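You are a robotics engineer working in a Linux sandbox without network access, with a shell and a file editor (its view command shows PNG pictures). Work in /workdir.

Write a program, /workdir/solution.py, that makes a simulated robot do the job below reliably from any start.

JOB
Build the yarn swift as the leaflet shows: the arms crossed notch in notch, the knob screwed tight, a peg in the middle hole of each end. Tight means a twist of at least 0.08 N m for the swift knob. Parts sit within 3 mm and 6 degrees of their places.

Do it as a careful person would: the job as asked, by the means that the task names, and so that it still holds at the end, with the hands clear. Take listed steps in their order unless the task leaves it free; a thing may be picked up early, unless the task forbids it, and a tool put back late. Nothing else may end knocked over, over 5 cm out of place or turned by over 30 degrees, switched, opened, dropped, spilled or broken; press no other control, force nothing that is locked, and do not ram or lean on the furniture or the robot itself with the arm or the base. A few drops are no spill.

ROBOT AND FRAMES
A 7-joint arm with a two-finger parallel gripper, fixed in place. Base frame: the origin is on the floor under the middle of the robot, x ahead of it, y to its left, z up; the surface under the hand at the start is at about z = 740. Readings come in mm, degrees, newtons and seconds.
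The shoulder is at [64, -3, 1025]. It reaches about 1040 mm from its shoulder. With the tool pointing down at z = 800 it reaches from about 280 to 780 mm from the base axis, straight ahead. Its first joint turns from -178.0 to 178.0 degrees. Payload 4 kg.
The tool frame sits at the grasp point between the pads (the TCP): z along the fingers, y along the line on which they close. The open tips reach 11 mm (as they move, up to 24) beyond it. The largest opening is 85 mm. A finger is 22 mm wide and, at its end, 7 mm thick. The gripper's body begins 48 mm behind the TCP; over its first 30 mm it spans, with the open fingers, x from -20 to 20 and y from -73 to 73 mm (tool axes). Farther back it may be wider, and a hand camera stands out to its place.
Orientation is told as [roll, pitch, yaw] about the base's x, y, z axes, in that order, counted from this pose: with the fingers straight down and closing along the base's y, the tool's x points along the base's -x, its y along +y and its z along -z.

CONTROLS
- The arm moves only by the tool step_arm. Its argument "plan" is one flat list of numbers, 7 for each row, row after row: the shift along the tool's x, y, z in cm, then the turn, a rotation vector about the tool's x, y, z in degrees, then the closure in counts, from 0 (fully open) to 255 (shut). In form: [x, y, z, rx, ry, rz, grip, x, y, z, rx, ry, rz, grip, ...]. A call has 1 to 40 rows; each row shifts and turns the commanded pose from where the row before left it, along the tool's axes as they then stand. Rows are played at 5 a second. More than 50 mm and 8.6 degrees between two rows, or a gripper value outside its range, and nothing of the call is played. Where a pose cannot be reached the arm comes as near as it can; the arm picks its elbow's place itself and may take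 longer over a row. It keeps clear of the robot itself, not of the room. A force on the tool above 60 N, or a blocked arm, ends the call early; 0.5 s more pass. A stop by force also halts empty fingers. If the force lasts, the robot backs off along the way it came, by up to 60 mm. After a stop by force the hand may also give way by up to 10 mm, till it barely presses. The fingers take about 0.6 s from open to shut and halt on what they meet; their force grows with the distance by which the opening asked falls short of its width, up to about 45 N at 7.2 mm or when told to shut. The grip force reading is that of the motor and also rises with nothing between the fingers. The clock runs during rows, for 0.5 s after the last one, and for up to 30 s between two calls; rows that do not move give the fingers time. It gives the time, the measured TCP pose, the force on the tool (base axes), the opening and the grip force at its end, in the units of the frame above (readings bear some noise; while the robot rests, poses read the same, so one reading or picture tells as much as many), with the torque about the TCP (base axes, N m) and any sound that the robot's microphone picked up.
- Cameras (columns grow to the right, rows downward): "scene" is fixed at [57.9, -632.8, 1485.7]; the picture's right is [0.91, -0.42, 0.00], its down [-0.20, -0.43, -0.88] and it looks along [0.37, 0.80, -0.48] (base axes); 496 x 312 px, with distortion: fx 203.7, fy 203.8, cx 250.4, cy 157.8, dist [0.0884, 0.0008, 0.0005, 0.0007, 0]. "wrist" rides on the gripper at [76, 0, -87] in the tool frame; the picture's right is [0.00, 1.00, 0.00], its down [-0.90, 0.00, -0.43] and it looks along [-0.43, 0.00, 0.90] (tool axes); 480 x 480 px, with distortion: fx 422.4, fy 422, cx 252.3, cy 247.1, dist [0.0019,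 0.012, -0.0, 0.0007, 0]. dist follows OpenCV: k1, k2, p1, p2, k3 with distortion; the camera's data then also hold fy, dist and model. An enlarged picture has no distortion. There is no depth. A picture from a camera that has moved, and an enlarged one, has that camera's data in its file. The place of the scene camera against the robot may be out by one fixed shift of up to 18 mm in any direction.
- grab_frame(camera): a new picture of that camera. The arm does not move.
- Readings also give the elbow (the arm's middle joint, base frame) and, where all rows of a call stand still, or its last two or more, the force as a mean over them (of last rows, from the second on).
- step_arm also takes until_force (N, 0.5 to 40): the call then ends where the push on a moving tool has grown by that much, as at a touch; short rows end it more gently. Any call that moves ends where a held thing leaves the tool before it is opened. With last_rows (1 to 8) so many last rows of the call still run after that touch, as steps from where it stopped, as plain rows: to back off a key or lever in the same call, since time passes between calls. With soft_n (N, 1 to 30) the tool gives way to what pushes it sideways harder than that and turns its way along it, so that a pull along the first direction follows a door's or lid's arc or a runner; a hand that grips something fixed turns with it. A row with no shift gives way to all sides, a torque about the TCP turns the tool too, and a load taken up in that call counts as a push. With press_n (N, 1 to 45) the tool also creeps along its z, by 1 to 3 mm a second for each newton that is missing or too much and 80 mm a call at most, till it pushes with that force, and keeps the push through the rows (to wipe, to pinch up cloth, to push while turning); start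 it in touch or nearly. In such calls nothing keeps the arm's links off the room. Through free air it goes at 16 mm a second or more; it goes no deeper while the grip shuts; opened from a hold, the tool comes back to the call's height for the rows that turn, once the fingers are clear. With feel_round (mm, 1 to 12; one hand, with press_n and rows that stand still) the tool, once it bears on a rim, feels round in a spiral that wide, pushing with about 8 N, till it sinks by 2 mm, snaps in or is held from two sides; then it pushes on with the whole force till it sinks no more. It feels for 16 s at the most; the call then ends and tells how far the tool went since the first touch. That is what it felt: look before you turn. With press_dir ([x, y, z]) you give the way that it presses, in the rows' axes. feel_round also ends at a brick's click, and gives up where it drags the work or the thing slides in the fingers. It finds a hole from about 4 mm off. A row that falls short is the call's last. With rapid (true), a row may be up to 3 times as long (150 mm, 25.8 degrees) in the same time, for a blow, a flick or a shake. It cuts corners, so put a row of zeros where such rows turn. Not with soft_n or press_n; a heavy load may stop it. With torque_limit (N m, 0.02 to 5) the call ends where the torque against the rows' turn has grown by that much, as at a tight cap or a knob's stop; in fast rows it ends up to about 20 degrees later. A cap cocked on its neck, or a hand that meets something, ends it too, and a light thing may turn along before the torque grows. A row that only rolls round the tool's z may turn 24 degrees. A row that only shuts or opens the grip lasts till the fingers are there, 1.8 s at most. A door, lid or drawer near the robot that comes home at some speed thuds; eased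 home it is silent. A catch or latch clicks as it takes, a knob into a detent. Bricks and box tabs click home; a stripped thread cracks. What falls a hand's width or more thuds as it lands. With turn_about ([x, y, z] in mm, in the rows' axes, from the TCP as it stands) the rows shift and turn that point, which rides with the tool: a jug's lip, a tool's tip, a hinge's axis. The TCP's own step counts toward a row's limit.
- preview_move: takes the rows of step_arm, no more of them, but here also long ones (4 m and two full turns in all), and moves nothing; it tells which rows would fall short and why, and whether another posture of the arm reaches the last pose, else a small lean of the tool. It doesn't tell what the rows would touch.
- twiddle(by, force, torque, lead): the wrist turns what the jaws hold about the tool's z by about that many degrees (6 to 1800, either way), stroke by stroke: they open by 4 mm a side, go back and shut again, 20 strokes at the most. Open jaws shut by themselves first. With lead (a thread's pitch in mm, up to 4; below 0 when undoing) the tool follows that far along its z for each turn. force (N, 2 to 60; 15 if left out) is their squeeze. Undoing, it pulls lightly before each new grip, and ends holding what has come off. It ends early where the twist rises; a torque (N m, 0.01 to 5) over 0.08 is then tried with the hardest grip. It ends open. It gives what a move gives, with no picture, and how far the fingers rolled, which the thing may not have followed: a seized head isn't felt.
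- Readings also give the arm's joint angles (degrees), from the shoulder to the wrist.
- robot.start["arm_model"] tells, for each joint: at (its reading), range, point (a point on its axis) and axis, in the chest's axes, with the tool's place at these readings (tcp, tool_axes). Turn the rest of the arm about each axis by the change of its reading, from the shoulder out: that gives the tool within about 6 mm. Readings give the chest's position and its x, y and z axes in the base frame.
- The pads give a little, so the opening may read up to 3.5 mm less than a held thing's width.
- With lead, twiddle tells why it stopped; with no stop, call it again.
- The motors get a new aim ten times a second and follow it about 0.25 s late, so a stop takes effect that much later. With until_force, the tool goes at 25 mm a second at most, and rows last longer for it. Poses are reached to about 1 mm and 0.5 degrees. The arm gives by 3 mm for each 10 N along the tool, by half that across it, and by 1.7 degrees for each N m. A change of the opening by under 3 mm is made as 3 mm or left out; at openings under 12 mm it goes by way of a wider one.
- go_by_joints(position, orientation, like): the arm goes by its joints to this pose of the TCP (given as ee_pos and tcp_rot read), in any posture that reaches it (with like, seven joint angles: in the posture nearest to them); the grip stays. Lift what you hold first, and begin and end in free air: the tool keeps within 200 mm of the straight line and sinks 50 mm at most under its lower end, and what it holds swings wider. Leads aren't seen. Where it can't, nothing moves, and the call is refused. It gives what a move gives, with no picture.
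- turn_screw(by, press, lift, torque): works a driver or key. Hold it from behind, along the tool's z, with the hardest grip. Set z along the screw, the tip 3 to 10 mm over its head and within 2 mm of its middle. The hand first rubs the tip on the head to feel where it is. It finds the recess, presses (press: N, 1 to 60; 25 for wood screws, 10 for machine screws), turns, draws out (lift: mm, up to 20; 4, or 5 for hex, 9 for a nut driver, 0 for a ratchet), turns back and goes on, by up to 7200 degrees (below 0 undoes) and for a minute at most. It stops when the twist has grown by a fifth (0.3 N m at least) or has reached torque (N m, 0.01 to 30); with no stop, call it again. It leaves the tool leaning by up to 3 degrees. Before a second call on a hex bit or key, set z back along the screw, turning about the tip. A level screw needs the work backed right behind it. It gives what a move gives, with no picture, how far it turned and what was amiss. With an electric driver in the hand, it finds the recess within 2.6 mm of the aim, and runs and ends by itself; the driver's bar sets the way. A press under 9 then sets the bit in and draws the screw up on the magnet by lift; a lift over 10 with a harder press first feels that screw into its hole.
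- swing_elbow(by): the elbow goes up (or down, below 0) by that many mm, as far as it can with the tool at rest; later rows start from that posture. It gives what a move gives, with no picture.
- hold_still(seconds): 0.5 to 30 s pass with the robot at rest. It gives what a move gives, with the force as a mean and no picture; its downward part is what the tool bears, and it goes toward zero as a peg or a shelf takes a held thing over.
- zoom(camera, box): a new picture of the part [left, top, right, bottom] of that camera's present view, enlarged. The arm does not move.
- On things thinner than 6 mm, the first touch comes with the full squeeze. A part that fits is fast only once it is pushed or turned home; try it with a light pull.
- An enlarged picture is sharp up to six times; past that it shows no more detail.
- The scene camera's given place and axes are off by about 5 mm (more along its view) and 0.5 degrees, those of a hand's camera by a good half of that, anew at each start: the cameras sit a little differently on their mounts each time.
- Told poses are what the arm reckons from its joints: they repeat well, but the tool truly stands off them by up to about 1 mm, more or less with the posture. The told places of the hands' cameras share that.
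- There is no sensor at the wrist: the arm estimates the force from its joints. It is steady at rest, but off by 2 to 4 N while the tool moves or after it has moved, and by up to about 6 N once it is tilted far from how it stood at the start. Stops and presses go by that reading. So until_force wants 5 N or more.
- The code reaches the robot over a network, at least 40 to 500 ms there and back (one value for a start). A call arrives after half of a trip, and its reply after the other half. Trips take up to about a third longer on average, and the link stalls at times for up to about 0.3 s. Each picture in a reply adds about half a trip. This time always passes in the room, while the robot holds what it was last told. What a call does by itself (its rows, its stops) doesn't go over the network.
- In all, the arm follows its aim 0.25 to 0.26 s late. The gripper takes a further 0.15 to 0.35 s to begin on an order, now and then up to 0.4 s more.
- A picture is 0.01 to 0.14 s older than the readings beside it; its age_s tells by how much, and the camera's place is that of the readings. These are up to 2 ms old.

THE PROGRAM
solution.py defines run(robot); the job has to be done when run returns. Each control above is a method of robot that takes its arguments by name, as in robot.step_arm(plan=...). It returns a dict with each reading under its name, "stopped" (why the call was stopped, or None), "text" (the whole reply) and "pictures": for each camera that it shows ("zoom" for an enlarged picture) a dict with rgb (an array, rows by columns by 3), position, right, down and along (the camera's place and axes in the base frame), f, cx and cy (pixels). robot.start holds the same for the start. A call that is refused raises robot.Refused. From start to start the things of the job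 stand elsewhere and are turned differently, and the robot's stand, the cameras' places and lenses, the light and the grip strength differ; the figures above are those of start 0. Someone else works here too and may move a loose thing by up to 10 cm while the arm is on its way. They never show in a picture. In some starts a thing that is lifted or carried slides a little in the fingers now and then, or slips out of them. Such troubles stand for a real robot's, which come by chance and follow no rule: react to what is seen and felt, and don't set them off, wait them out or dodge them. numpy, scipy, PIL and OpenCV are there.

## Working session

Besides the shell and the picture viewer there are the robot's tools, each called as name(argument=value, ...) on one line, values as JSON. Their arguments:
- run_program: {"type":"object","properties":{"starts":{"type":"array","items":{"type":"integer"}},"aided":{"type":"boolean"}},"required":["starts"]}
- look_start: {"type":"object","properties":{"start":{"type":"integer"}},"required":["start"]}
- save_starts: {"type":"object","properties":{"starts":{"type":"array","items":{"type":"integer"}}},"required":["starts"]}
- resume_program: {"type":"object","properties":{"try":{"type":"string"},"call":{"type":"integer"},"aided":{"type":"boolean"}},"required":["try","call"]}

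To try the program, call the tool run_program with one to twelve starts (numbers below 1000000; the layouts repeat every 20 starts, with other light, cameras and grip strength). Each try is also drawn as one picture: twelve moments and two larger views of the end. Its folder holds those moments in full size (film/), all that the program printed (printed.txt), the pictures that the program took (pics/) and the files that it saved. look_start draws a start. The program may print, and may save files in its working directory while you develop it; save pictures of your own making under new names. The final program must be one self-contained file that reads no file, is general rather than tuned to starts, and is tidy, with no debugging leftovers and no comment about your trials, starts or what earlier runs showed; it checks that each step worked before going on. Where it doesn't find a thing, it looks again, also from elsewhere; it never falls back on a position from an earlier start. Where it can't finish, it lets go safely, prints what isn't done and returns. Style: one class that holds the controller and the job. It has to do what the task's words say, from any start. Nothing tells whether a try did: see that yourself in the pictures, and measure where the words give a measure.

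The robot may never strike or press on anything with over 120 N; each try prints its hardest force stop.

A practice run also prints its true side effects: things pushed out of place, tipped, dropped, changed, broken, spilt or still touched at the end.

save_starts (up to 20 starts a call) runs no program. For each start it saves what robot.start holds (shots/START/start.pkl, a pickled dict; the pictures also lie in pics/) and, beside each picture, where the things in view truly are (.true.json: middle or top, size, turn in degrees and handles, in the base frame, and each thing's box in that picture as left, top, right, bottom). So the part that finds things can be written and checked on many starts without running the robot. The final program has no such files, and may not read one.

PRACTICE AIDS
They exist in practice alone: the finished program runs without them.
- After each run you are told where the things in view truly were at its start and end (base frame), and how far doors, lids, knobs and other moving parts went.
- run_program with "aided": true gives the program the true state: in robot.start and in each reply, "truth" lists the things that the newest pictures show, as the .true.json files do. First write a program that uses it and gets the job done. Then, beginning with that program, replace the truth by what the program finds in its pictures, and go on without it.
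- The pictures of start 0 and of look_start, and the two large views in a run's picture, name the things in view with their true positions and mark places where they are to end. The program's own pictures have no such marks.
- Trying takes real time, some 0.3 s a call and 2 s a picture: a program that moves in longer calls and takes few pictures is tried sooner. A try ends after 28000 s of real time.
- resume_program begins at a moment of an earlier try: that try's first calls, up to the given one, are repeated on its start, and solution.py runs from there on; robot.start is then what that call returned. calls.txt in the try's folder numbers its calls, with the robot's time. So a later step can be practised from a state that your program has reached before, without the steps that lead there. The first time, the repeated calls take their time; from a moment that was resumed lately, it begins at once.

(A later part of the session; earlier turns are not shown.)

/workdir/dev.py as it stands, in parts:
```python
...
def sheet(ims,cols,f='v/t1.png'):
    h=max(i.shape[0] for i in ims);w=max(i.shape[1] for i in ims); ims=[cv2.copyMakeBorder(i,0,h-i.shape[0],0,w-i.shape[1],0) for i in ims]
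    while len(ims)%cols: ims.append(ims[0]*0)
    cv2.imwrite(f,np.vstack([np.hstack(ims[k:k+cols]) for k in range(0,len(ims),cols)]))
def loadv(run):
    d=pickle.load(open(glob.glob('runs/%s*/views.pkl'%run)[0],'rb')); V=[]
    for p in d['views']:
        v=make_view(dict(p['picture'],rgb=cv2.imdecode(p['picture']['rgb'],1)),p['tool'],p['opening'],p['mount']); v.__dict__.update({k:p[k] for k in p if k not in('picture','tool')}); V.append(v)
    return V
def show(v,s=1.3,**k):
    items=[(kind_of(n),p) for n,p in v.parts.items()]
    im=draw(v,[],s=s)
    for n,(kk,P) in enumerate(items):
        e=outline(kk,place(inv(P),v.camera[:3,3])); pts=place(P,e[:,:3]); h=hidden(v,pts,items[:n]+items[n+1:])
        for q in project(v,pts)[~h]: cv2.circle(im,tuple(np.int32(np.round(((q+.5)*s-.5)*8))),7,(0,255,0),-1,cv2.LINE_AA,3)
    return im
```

```bash
cd /workdir && grep -E "##|STOP|Trace|Error" runs/035_start2/log.txt | cut -c1-220
```

```text
 516.3  ## far [ 0.05 -0.03 -0.39] tool [-34.58  -4.01  35.57] [-135.09   25.1    -0.45] 0.78 [([603.0, 465.0, 894.0], 1), ([408.0, 284.0, 845.0], 0)]
 533.9  ## far [ 0.05 -0.03 -0.45] tool [-34.58  -4.01  35.47] [-135.09   25.1    -0.45] 0.78 [([603.0, 465.0, 894.0], 1), ([408.0, 284.0, 845.0], 0)]
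 550.7  ## far [ 0.03 -0.03 -0.4 ] tool [-34.58  -4.01  35.47] [-135.09   25.1    -0.45] 0.78 [([603.0, 465.0, 894.0], 0), ([408.0, 284.0, 845.0], 0)]
 569.9  ## 16 [-0.14  0.26 -0.23] tool [ 0.13 -0.89 15.37] [-135.09   25.1    -0.45] 0.91 [([626.0, 491.0, 874.0], 0), ([408.0, 284.0, 845.0], 0)]
 572.7  ## 5 down [-0.67  0.15 -1.04] tool [-0.57  0.09  4.27] [-135.09   25.1    -0.45] 0.89 [([625.0, 492.0, 863.0], 0), ([408.0, 284.0, 845.0], 0)]
 575.1  ## 1.5 down [-0.65  0.24 -0.32] tool [-0.36  0.17  1.07] [-135.09   25.1    -0.45] 0.92 [([625.0, 492.0, 860.0], 0), ([408.0, 284.0, 845.0], 0)]
 578.7  ## 5 up [-0.09  0.29 -0.97] tool [0.34 0.18 5.37] [-135.    24.9    0. ] 0.90 [([625.0, 492.0, 864.0], 0), ([408.0, 284.0, 845.0], 0)]
 581.5  ## 16 up [-0.26  0.33 -0.37] tool [-0.17 -0.04 16.17] [-135.04   25.2    -0.54] 0.87 [([625.0, 492.0, 875.0], 0), ([408.0, 284.0, 845.0], 0)]
 584.3  ## 5 down [-0.45  0.16 -1.01] tool [-0.01 -0.04  4.47] [-135.09   25.1    -0.45] 0.88 [([625.0, 492.0, 864.0], 0), ([408.0, 284.0, 845.0], 0)]
 586.7  ## 1.5 down [-0.67  0.11 -0.68] tool [-0.35 -0.12  1.27] [-135.09   25.1    -0.45] 0.91 [([625.0, 492.0, 860.0], 0), ([408.0, 284.0, 845.0], 0)]
 590.3  ## 5 up [-0.17  0.17 -0.5 ] tool [ 0.28 -0.04  4.67] [-135.1   25.     0. ] 0.91 [([625.0, 492.0, 864.0], 0), ([408.0, 284.0, 845.0], 0)]
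 593.1  ## 16 up [-0.22  0.22 -0.44] tool [-0.02 -0.18 16.67] [-135.1   25.     0. ] 0.90 [([625.0, 492.0, 875.0], 0), ([408.0, 284.0, 845.0], 0)]
 595.9  ## 5 down [-0.15  0.36 -0.32] tool [-0.01  0.24  4.87] [-135.09   25.2    -0.45] 0.90 [([625.0, 492.0, 863.0], 0), ([408.0, 284.0, 845.0], 0)]
 598.3  ## 1.5 down [-0.41  0.18 -0.66] tool [-0.07  0.03  1.27] [-135.09   25.2    -0.45] 0.91 [([625.0, 492.0, 860.0], 0), ([408.0, 284.0, 845.0], 0)]
 601.9  ## 5 up [-0.34  0.26 -0.92] tool [-0.01  0.1   4.37] [-135.09   25.2    -0.45] 0.89 [([625.0, 492.0, 863.0], 0), ([408.0, 284.0, 845.0], 0)]
 604.7  ## 16 up [-0.33  0.18 -0.78] tool [-0.02 -0.18 16.47] [-135.09   25.2    -0.45] 0.89 [([625.0, 492.0, 875.0], 0), ([408.0, 284.0, 845.0], 0)]
 607.5  ## 5 down [-0.45  0.36 -0.9 ] tool [-0.14 -0.47  4.87] [-135.06   25.3    -0.09] 0.88 [([625.0, 492.0, 864.0], 0), ([408.0, 284.0, 845.0], 0)]
 610.0  ## 1.5 down [-0.26  0.34 -0.5 ] tool [0.48 0.6  1.47] [-135.1   25.3    0. ] 0.90 [([625.0, 493.0, 860.0], 0), ([408.0, 284.0, 845.0], 0)]
 613.6  ## 5 up [-0.27  0.31 -0.47] tool [0.55 0.39 4.67] [-135.06   25.3    -0.09] 0.88 [([625.0, 493.0, 863.0], 0), ([408.0, 284.0, 845.0], 0)]
 616.4  ## 16 up [-0.32  0.47 -0.5 ] tool [ 0.12 -0.32 16.47] [-135.06   25.3    -0.09] 0.91 [([625.0, 492.0, 875.0], 0), ([408.0, 284.0, 845.0], 0)]
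```

```bash
cd /workdir && awk '$1>=620' runs/031_start2/log.txt | grep -A14 -E "look_round" | cut -c1-170 | head -34; awk '$1>=620' runs/031_start2/log.txt | grep -B1 -E " confirm " | grep -v "^--" | head -4; python - <<'EOF'
import re,numpy as np
L=open('/workdir/runs/031_start2/log.txt').read().split('\n'); out=[]
for i,l in enumerate(L):
    if ' confirm ' in l and float(l.split()[0])>620:
        for m in L[i+1:i+12]:
            r=re.search(r'rough \w+ peg 2 ([\d.]+).*?\[([^\]]*)\] ax \[([^\]]*)\]',m)
            if r:
                p=np.array(r.group(2).split(),float)+52*np.array(r.group(3).split(),float)/57.3; d=p[:2]-[515,388]
                out.append('%s:(%.0f,%.0f,%.0f)'%(r.group(1),(d[0]-d[1])*.707,(d[0]+d[1])*.707,p[2])); break
print(' '.join(out))
EOF
grep -E "rough knob|confirm knob" -A1 runs/031_start6/log.txt | cut -c1-170 | head -16
```

```text
    self.look_round()
    ~~~~~~~~~~~~~~~^^
  File "solution.py", line 1559, in g
    try: r = f(self, *a, **k)
             ~^^^^^^^^^^^^^^^
  File "solution.py", line 1058, in look_round
    self.seek(name)
    ~~~~~~~~~^^^^^^
  File "solution.py", line 975, in seek
    self.find(name)
    ~~~~~~~~~^^^^^^
  File "solution.py", line 1559, in g
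    try: r = f(self, *a, **k)
             ~^^^^^^^^^^^^^^^
  File "solution.py", line 968, in find
    if fits[0].score > FAIR_FIT and self.confirm(name, [found.pose for found in fits[:10]]):
                                    ~~~~~~~~~~~~^^^^^^^^^^^^^^^^^^^^^^^^^^^^^^^^^^^^^^^^^^^
  File "solution.py", line 1559, in g
    try: r = f(self, *a, **k)
             ~^^^^^^^^^^^^^^^
 637.1    rough first peg 1 0.43 [624.58 491.2  791.2 ] ax [ 0.58  3.24 57.21] h -104.8
 637.1    confirm first peg .
 653.7    rough third peg 1 0.42 [401.69 285.5  791.74] ax [ 1.77 -2.76 57.21] h -30.1
 653.7    confirm third peg .
0.74:(-152,2,845) 0.18:(170,13,799) 0.11:(-168,24,805) 0.18:(-43,-40,794) 0.26:(-3,-153,847) 0.45:(167,50,757) 0.85:(171,61,757) 0.04:(-176,75,798) 0.34:(29,244,761) 0.23:(-46,40,796) 0.24:(-22,250,770) 0.05:(-166,60,797) 0.27:(-53,28,805) 0.20:(-18,-11,802) 0.29:(-4,156,844) 0.24:(-223,9,782) 0.31:(30,239,743) 0.14:(-127,-2,802) 0.20:(-4,154,841) 0.27:(-2,-4,797) 0.24:(149,63,802) 0.14:(-9,92,798) 0.20:(-132,-4,802) 0.19:(220,253,762) 0.34:(-9,209,803) 0.44:(38,248,760) 0.26:(2,158,840) 0.33:(2,230,780) 0.17:(195,255,774) 0.17:(-172,-2,808) 0.26:(-108,-207,753) 0.27:(-342,55,745) 0.16:(-127,-10,799) 0.22:(175,67,795) 0.15:(22,-7,801) 0.26:(-7,12,801) 0.40:(185,97,794) 0.16:(21,236,770) 0.16:(21,236,770) 0.33:(-21,244,760) 0.27:(191,275,806) 0.27:(191,275,806) 0.25:(144,4,795) 0.22:(145,2,798) 0.24:(191,-8,799) 0.14:(118,-8,792) 0.19:(131,254,748) 0.25:(144,290,758) 0.24:(456,176,758) 0.27:(144,6,797) 0.21:(172,-3,800) 0.33:(161,287,760) 0.20:(442,145,802) 0.28:(-162,6,799) 0.18:(-48,1,800) 0.14:(-77,7,807) 0.19:(-23,-4,808) 0.40:(30,239,761) 0.20:(-21,60,802) 0.27:(6,253,741) 0.30:(-3,133,849) 0.19:(-324,-29,797)
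 126.2    rough knob 1 0.94 0.93 0.81 0.80 [612.2   13.25 747.74] ax [ 0.51  0.16 57.3 ] h 0.0
 126.2    rough knob 1 0.65 0.64 0.61 0.60 [956.21 -11.57 754.37] ax [ 1.7  57.15 -3.72] h -91.8
 126.2    confirm knob .
 131.3     LOOK 20 <604.0 10.0 869.3|-178.8 12.7 -0.1>
--
 135.7     rough knob 2 0.95 0.94 0.64 0.63 [612.52  12.54 768.99] ax [ -0.07   0.45 -57.3 ] h 0.0
 135.7     rough knob 2 0.95 0.94 [612.51  12.53 768.97] ax [ -0.01   0.47 -57.3 ] h 0.1
 135.7     refit knob . . 3
--
 255.6       rough knob 1 0.94 0.92 0.72 0.71 [612.33  12.82 746.73] ax [-0.08  0.09 57.3 ] h 0.0
 255.6       rough knob 1 0.95 [612.29  12.84 766.63] ax [  0.09   0.54 -57.3 ] h 0.1
 255.6       confirm knob .
 260.4        LOOK 35 <604.5 10.3 862.3|-178.6 13.2 0.2>
--
 264.8        rough knob 2 0.93 [612.74  12.85 769.99] ax [ -0.44  -0.31 -57.3 ] h 0.2
 264.8        rough knob 2 0.93 0.92 [612.76  12.86 770.02] ax [ -0.47  -0.31 -57.3 ] h 0.2
```

```bash
cd /workdir && awk '$1>=130' runs/031_start3/log.txt | cut -c1-170 | grep -v -E "feel_to|settle|= None" | head -70; cat runs/031_start3/printed.txt
```

```text
 131.0   LOOK 22 <610.3 325.8 1050.5|-149.6 24.8 -0.1>
 131.0   refit foot . . 3 .
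 131.0     = True sc 0.43 n 458 [515.53 459.07 748.73] ax [-0.24 -0.29 57.3 ] h -0.0 err [ 0.4 -0.1 -0.3] tilt 0 yaw -45.0
 131.0   refit lower arm . . 3 .
 131.0     = False sc 0.12 n 308 [423.82 368.62 812.77] ax [ 0.08  0.24 57.3 ] h 135.1 err [15.8 17.6 54.8] tilt 0 yaw -44.0
 131.0   refit upper arm . . 3 .
 131.0     = True sc 0.27 n 248 [435.53 378.98 757.7 ] ax [  0.24  -0.32 -57.3 ] h 135.1 err [ 0.5 -0.  -0.3] tilt 180 yaw -45.0
 131.0   refit first peg . . 3 .
 131.0     = True sc 0.45 n 179 [253.07 629.17 749.61] ax [ 0.17 -0.28 57.3 ] h 0.0 err [-0.8 -0.1 -0.4] tilt 0 yaw -45.0
 131.0   refit second peg . . 3 .
 131.0     = True sc 0.50 n 172 [303.08 678.55 749.66] ax [-0.1  -0.12 57.3 ] h 0.0 err [-0.   0.4 -0.3] tilt 0 yaw -45.0
 131.0   refit third peg . . 3 .
 131.0     = True sc 0.66 n 158 [346.09 636.18 749.76] ax [-0.37 -0.1  57.3 ] h -0.0 err [-0.2  0.1 -0.2] tilt 0 yaw -45.0
 131.0   refit fourth peg . . 3 .
 131.0     = True sc 0.72 n 163 [295.61 586.32 749.57] ax [ 0.31  0.03 57.3 ] h -0.0 err [-0.1  0.3 -0.4] tilt 0 yaw -45.0
 131.0   refit knob . . 3 .
 131.0     = True sc 0.62 n 120 [633.81 314.48 748.71] ax [-0.26  0.26 57.3 ] h 0.0 err [ 0.7  0.5 -0.3] tilt 0 yaw -101.0
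 131.0   find lower arm
 137.1    LOOK 23 <403.0 350.5 1100.7|-134.9 24.7 0.2>
 137.1    rough lower arm 1 0.34 0.30 0.28 0.28 [235.55 391.46 750.06] ax [ -1.25  -2.85 -57.22] h 68.5
 137.1    rough lower arm 1 0.38 0.35 0.27 0.26 [512.83 456.12 792.94] ax [ 0.23 -7.59 56.79] h 82.4
 137.1    rough lower arm 1 0.19 [423.52 369.23 812.87] ax [ 0.47  6.24 56.96] h 133.6
 137.1    confirm lower arm .
 145.5     LOOK 24 <491.8 436.3 1015.0|-134.9 25.1 0.2>
 149.2     LOOK 25 <505.9 476.8 1016.5|-74.8 12.2 -0.2>
 149.2     rough lower arm 2 0.29 0.22 0.21 0.20 [515.14 459.31 792.  ] ax [ 0.84 -7.97 56.74] h 82.4
 149.2     rough lower arm 2 0.30 0.29 0.11 0.10 [516.99 463.31 791.9 ] ax [ -0.4    6.42 -56.94] h 81.7
 149.2      = False sc 0.30 n 296
 155.5    LOOK 26 <445.5 391.2 1101.9|-135.0 25.0 0.2>
 155.5    rough lower arm 1 0.24 0.23 0.22 0.21 [406.66 550.38 758.09] ax [ -2.56   2.3  -57.2 ] h 141.9
 155.5    rough lower arm 1 0.35 0.34 0.27 0.26 [517.58 455.03 796.96] ax [-0.24 -9.38 56.53] h 81.4
 155.5    rough lower arm 1 0.27 [426.18 369.01 809.32] ax [ 1.54  5.31 57.03] h 136.2
 163.5    LOOK 27 <331.0 506.1 1101.0|-118.5 25.0 -0.1>
 163.5    rough lower arm 1 0.49 0.47 0.39 0.39 [332.4  421.25 761.85] ax [40.24 40.8  -0.08] h 135.4
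 163.5    rough lower arm 1 0.21 0.21 0.20 0.20 [434.81 510.77 757.67] ax [  0.12   0.62 -57.3 ] h 135.8
 163.5    rough lower arm 1 0.40 0.40 0.33 0.31 [349.07 650.74 769.61] ax [-0.43 -1.79 57.27] h 67.0
 163.5    rough lower arm 1 0.41 0.40 0.40 0.36 [119.3  384.26 745.75] ax [  4.17   1.59 -57.13] h 31.3
 163.5    rough lower arm 1 0.48 0.40 0.36 0.36 [511.46 461.74 801.71] ax [-4.29 -3.   57.06] h 7.5
 163.5    rough lower arm 1 0.40 [430.02 368.74 812.69] ax [-0.81 -1.32 57.28] h 135.8
 163.5    confirm lower arm .
 176.5     LOOK 28 <315.4 398.0 984.4|-122.6 25.0 -0.1>
 180.7     LOOK 29 <300.5 481.1 975.8|-63.2 0.2 0.0>
 180.7     rough lower arm 2 0.52 0.47 0.40 0.35 [272.33 478.07 756.68] ax [39.96 41.    2.28] h 135.8
 180.7     rough lower arm 2 0.53 0.44 0.42 0.39 [272.31 477.83 753.99] ax [39.87 41.06  2.75] h 135.9
 180.7      = False sc 0.53 n 80
 180.7    confirm lower arm .
 187.2     LOOK 30 <490.3 442.6 1024.1|-134.5 25.0 -0.2>
 190.9     LOOK 31 <504.1 482.1 1024.8|-74.4 12.1 -0.2>
 190.9     rough lower arm 2 0.25 0.21 0.21 0.21 [516.79 463.22 801.19] ax [-7.78 -0.41 56.77] h 8.5
 190.9     rough lower arm 2 0.28 0.26 0.14 0.12 [517.22 464.21 805.85] ax [-9.19  2.79 56.49] h 8.9
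 190.9      = False sc 0.28 n 307
 190.9    confirm lower arm .
 198.0     LOOK 32 <114.6 355.2 967.1|-98.7 24.8 0.2>
 202.2     LOOK 33 <65.9 426.2 959.0|-38.9 -0.0 0.2>
 202.2     rough lower arm 2 0.28 0.25 0.23 0.22 [117.4  385.1  751.93] ax [  1.91   0.2  -57.27] h 31.0
 202.2     rough lower arm 2 0.29 0.29 0.23 0.23 [117.35 385.32 752.26] ax [  1.67   0.34 -57.27] h 30.9
 202.2      = False sc 0.29 n 298
 202.2    confirm lower arm .
 209.9     LOOK 34 <409.2 349.6 1034.9|-134.8 25.2 0.0>
 214.0     LOOK 35 <411.3 433.6 1026.2|-75.0 -0.0 0.1>
 214.0     rough lower arm 2 0.24 [431.31 368.52 810.56] ax [-1.42  3.29 57.19] h 136.0
 214.0     rough lower arm 2 0.25 0.23 0.22 0.16 [433.12 370.78 811.87] ax [-3.33  2.44 57.15] h 136.9
 214.0      = False sc 0.25 n 330
 214.0    confirm lower arm .
 218.4     LOOK 36 <336.3 625.1 992.0|-113.7 25.1 0.1>
 222.2     LOOK 37 <362.9 629.3 992.0|-54.2 24.1 -0.1>
 222.2     rough lower arm 2 0.32 0.30 0.29 0.29 [353.64 665.91 757.08] ax [-4.69 -4.26 56.95] h 67.6
 222.2     rough lower arm 2 0.29 0.27 0.17 0.16 [353.58 666.09 758.79] ax [-7.   -4.15 56.72] h 67.8
 222.2      = False sc 0.29 n 249
 228.6    LOOK 38 <561.3 277.3 1101.8|-151.4 25.1 -0.1>
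Trying again, as the lower arm slipped out of the fingers.
Giving up, as the lower arm is out of the hand's reach.
Not done: the lower arm is not on the stud; the upper arm is not on the stud; the knob is not tight; no peg stands in 4 of the middle holes.
```

```bash
cd /workdir && cat > t_z4.py <<'EOF'
from dev import *
V=loadv('031_start3'); print(len(V))
sheet([show(V[i],s=1.1) for i in (19,23,26,len(V)-1)],2)
print([ (t['centre'],t['yaw'],t['tilt']) for t in V[23].truth if 'arm' in t['name']])
EOF
python t_z4.py; awk '$1>=100 && $1<131' runs/031_start3/log.txt | cut -c1-150 | grep -v -E "settle|= None" | head -30; tail -32 runs/031_start3/log.txt | cut -c1-150 | grep -v "^  *File\|^    " | head -20
```

```text
58
[([408.0, 351.0, 758.0], -44.0, 0), ([435.0, 379.0, 758.0], -45.0, 180)]
 100.5     LOOK 17 <417.9 316.5 844.9|-44.9 0.0 0.1>
 100.5     refit lower arm . . 4
 100.5       = True sc 0.94 n 92 [395.06 338.7  757.7 ] ax [-0.   0.  57.3] h 135.1 err [ 0.1 -0.3 -0.3] tilt 0 yaw -45.0
 100.5     feel_to <417.7 316.1 780.7|-44.9 -0.0 -0.0>
 104.1       = True [ 0.16  0.47  0.1   0.    0.   -0.04] F [-0.7, 0.4, -0.2]
 104.1     LOOK 18 <417.9 316.6 780.8|-44.9 0.0 0.0>
 104.1     refit lower arm . . 4
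 104.1       = True sc 0.92 n 52 [395.14 338.82 757.76] ax [-0.    0.02 57.3 ] h 135.1 err [ 0.1 -0.2 -0.2] tilt 0 yaw -45.0
 108.2      = True
 108.2   lift
 108.2    feel_to <417.8 316.2 799.8|-44.9 -0.0 0.0>
 110.1      = True [-0.01 -0.15  0.32 -0.02 -0.11 -0.03] F [-1.3, -0.8, 0.0]
 110.1    LOOK 19 <417.8 316.0 800.1|-44.9 -0.1 0.1>
 110.1    check_hold .
 110.1      in hand [32.22 -0.03 16.88] [  0.21   0.12 -57.3 ] sc 0.92 w 25.9 err [ 0.  -0.3  0.2] tilt 0 yaw -45.0
 111.9   STOP stopped in row 6: the held thing left the tool None [446.7, 345.9, 829.6] [-0.3, 1.2, -0.4] 
 111.9  !! fit_arm RuntimeError('the lower arm slipped out of the fingers') 
 111.9  let_go
 113.3   unwind
 121.9  look_round
 125.1   LOOK 20 <380.2 556.4 1050.8|-120.3 25.0 -0.1>
 128.0   LOOK 21 <494.4 439.8 1051.5|-134.7 25.1 -0.1>
 312.5      refit lower arm . . 4
 312.5        = False sc 0.14 n 26 [436.3  376.73 822.89] ax [ 39.26  40.22 -11.16] h 135.3 err [ 1.3 -2.3 64.9] tilt 180 yaw -45.0
 313.9      find lower arm
 318.4       LOOK 55 <415.4 358.0 1100.9|-134.9 25.4 -0.2>
 318.4       rough lower arm 1 0.26 0.25 0.22 0.20 [383.62 627.87 774.63] ax [ 41.29 -38.91   8.03] h 45.6
 318.4       rough lower arm 1 0.41 0.37 0.27 0.27 [514.36 458.54 795.02] ax [-4.   -2.02 57.12] h 9.4
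 318.4       rough lower arm 1 0.69 [435.41 379.55 823.19] ax [ 39.04  39.54 -14.01] h 135.2
 318.4       confirm lower arm .
 325.0        LOOK 56 <414.1 360.1 1045.4|-135.0 24.9 -0.1>
 329.1        LOOK 57 <415.7 444.3 1036.4|-74.7 -0.1 -0.1>
 329.1        rough lower arm 2 0.57 [435.25 379.95 827.23] ax [ 39.11  40.1  -12.05] h 135.1
 329.1        rough lower arm 2 0.61 0.56 0.33 0.32 [427.61 387.53 827.89] ax [-39.08 -40.08  12.24] h 135.2
 329.1         = True sc 0.61 n 106 [427.61 387.53 827.89] ax [-39.08 -40.08  12.24] h 135.2 err [-7.4  8.5 69.9] tilt 180 yaw -45.0
 329.1      plan lower arm .
 329.1       = False
 329.1      = False
 329.1    uncover lower arm
 329.1     plan lower arm .
 329.1     plan lower arm .
 329.1     plan lower arm .
```

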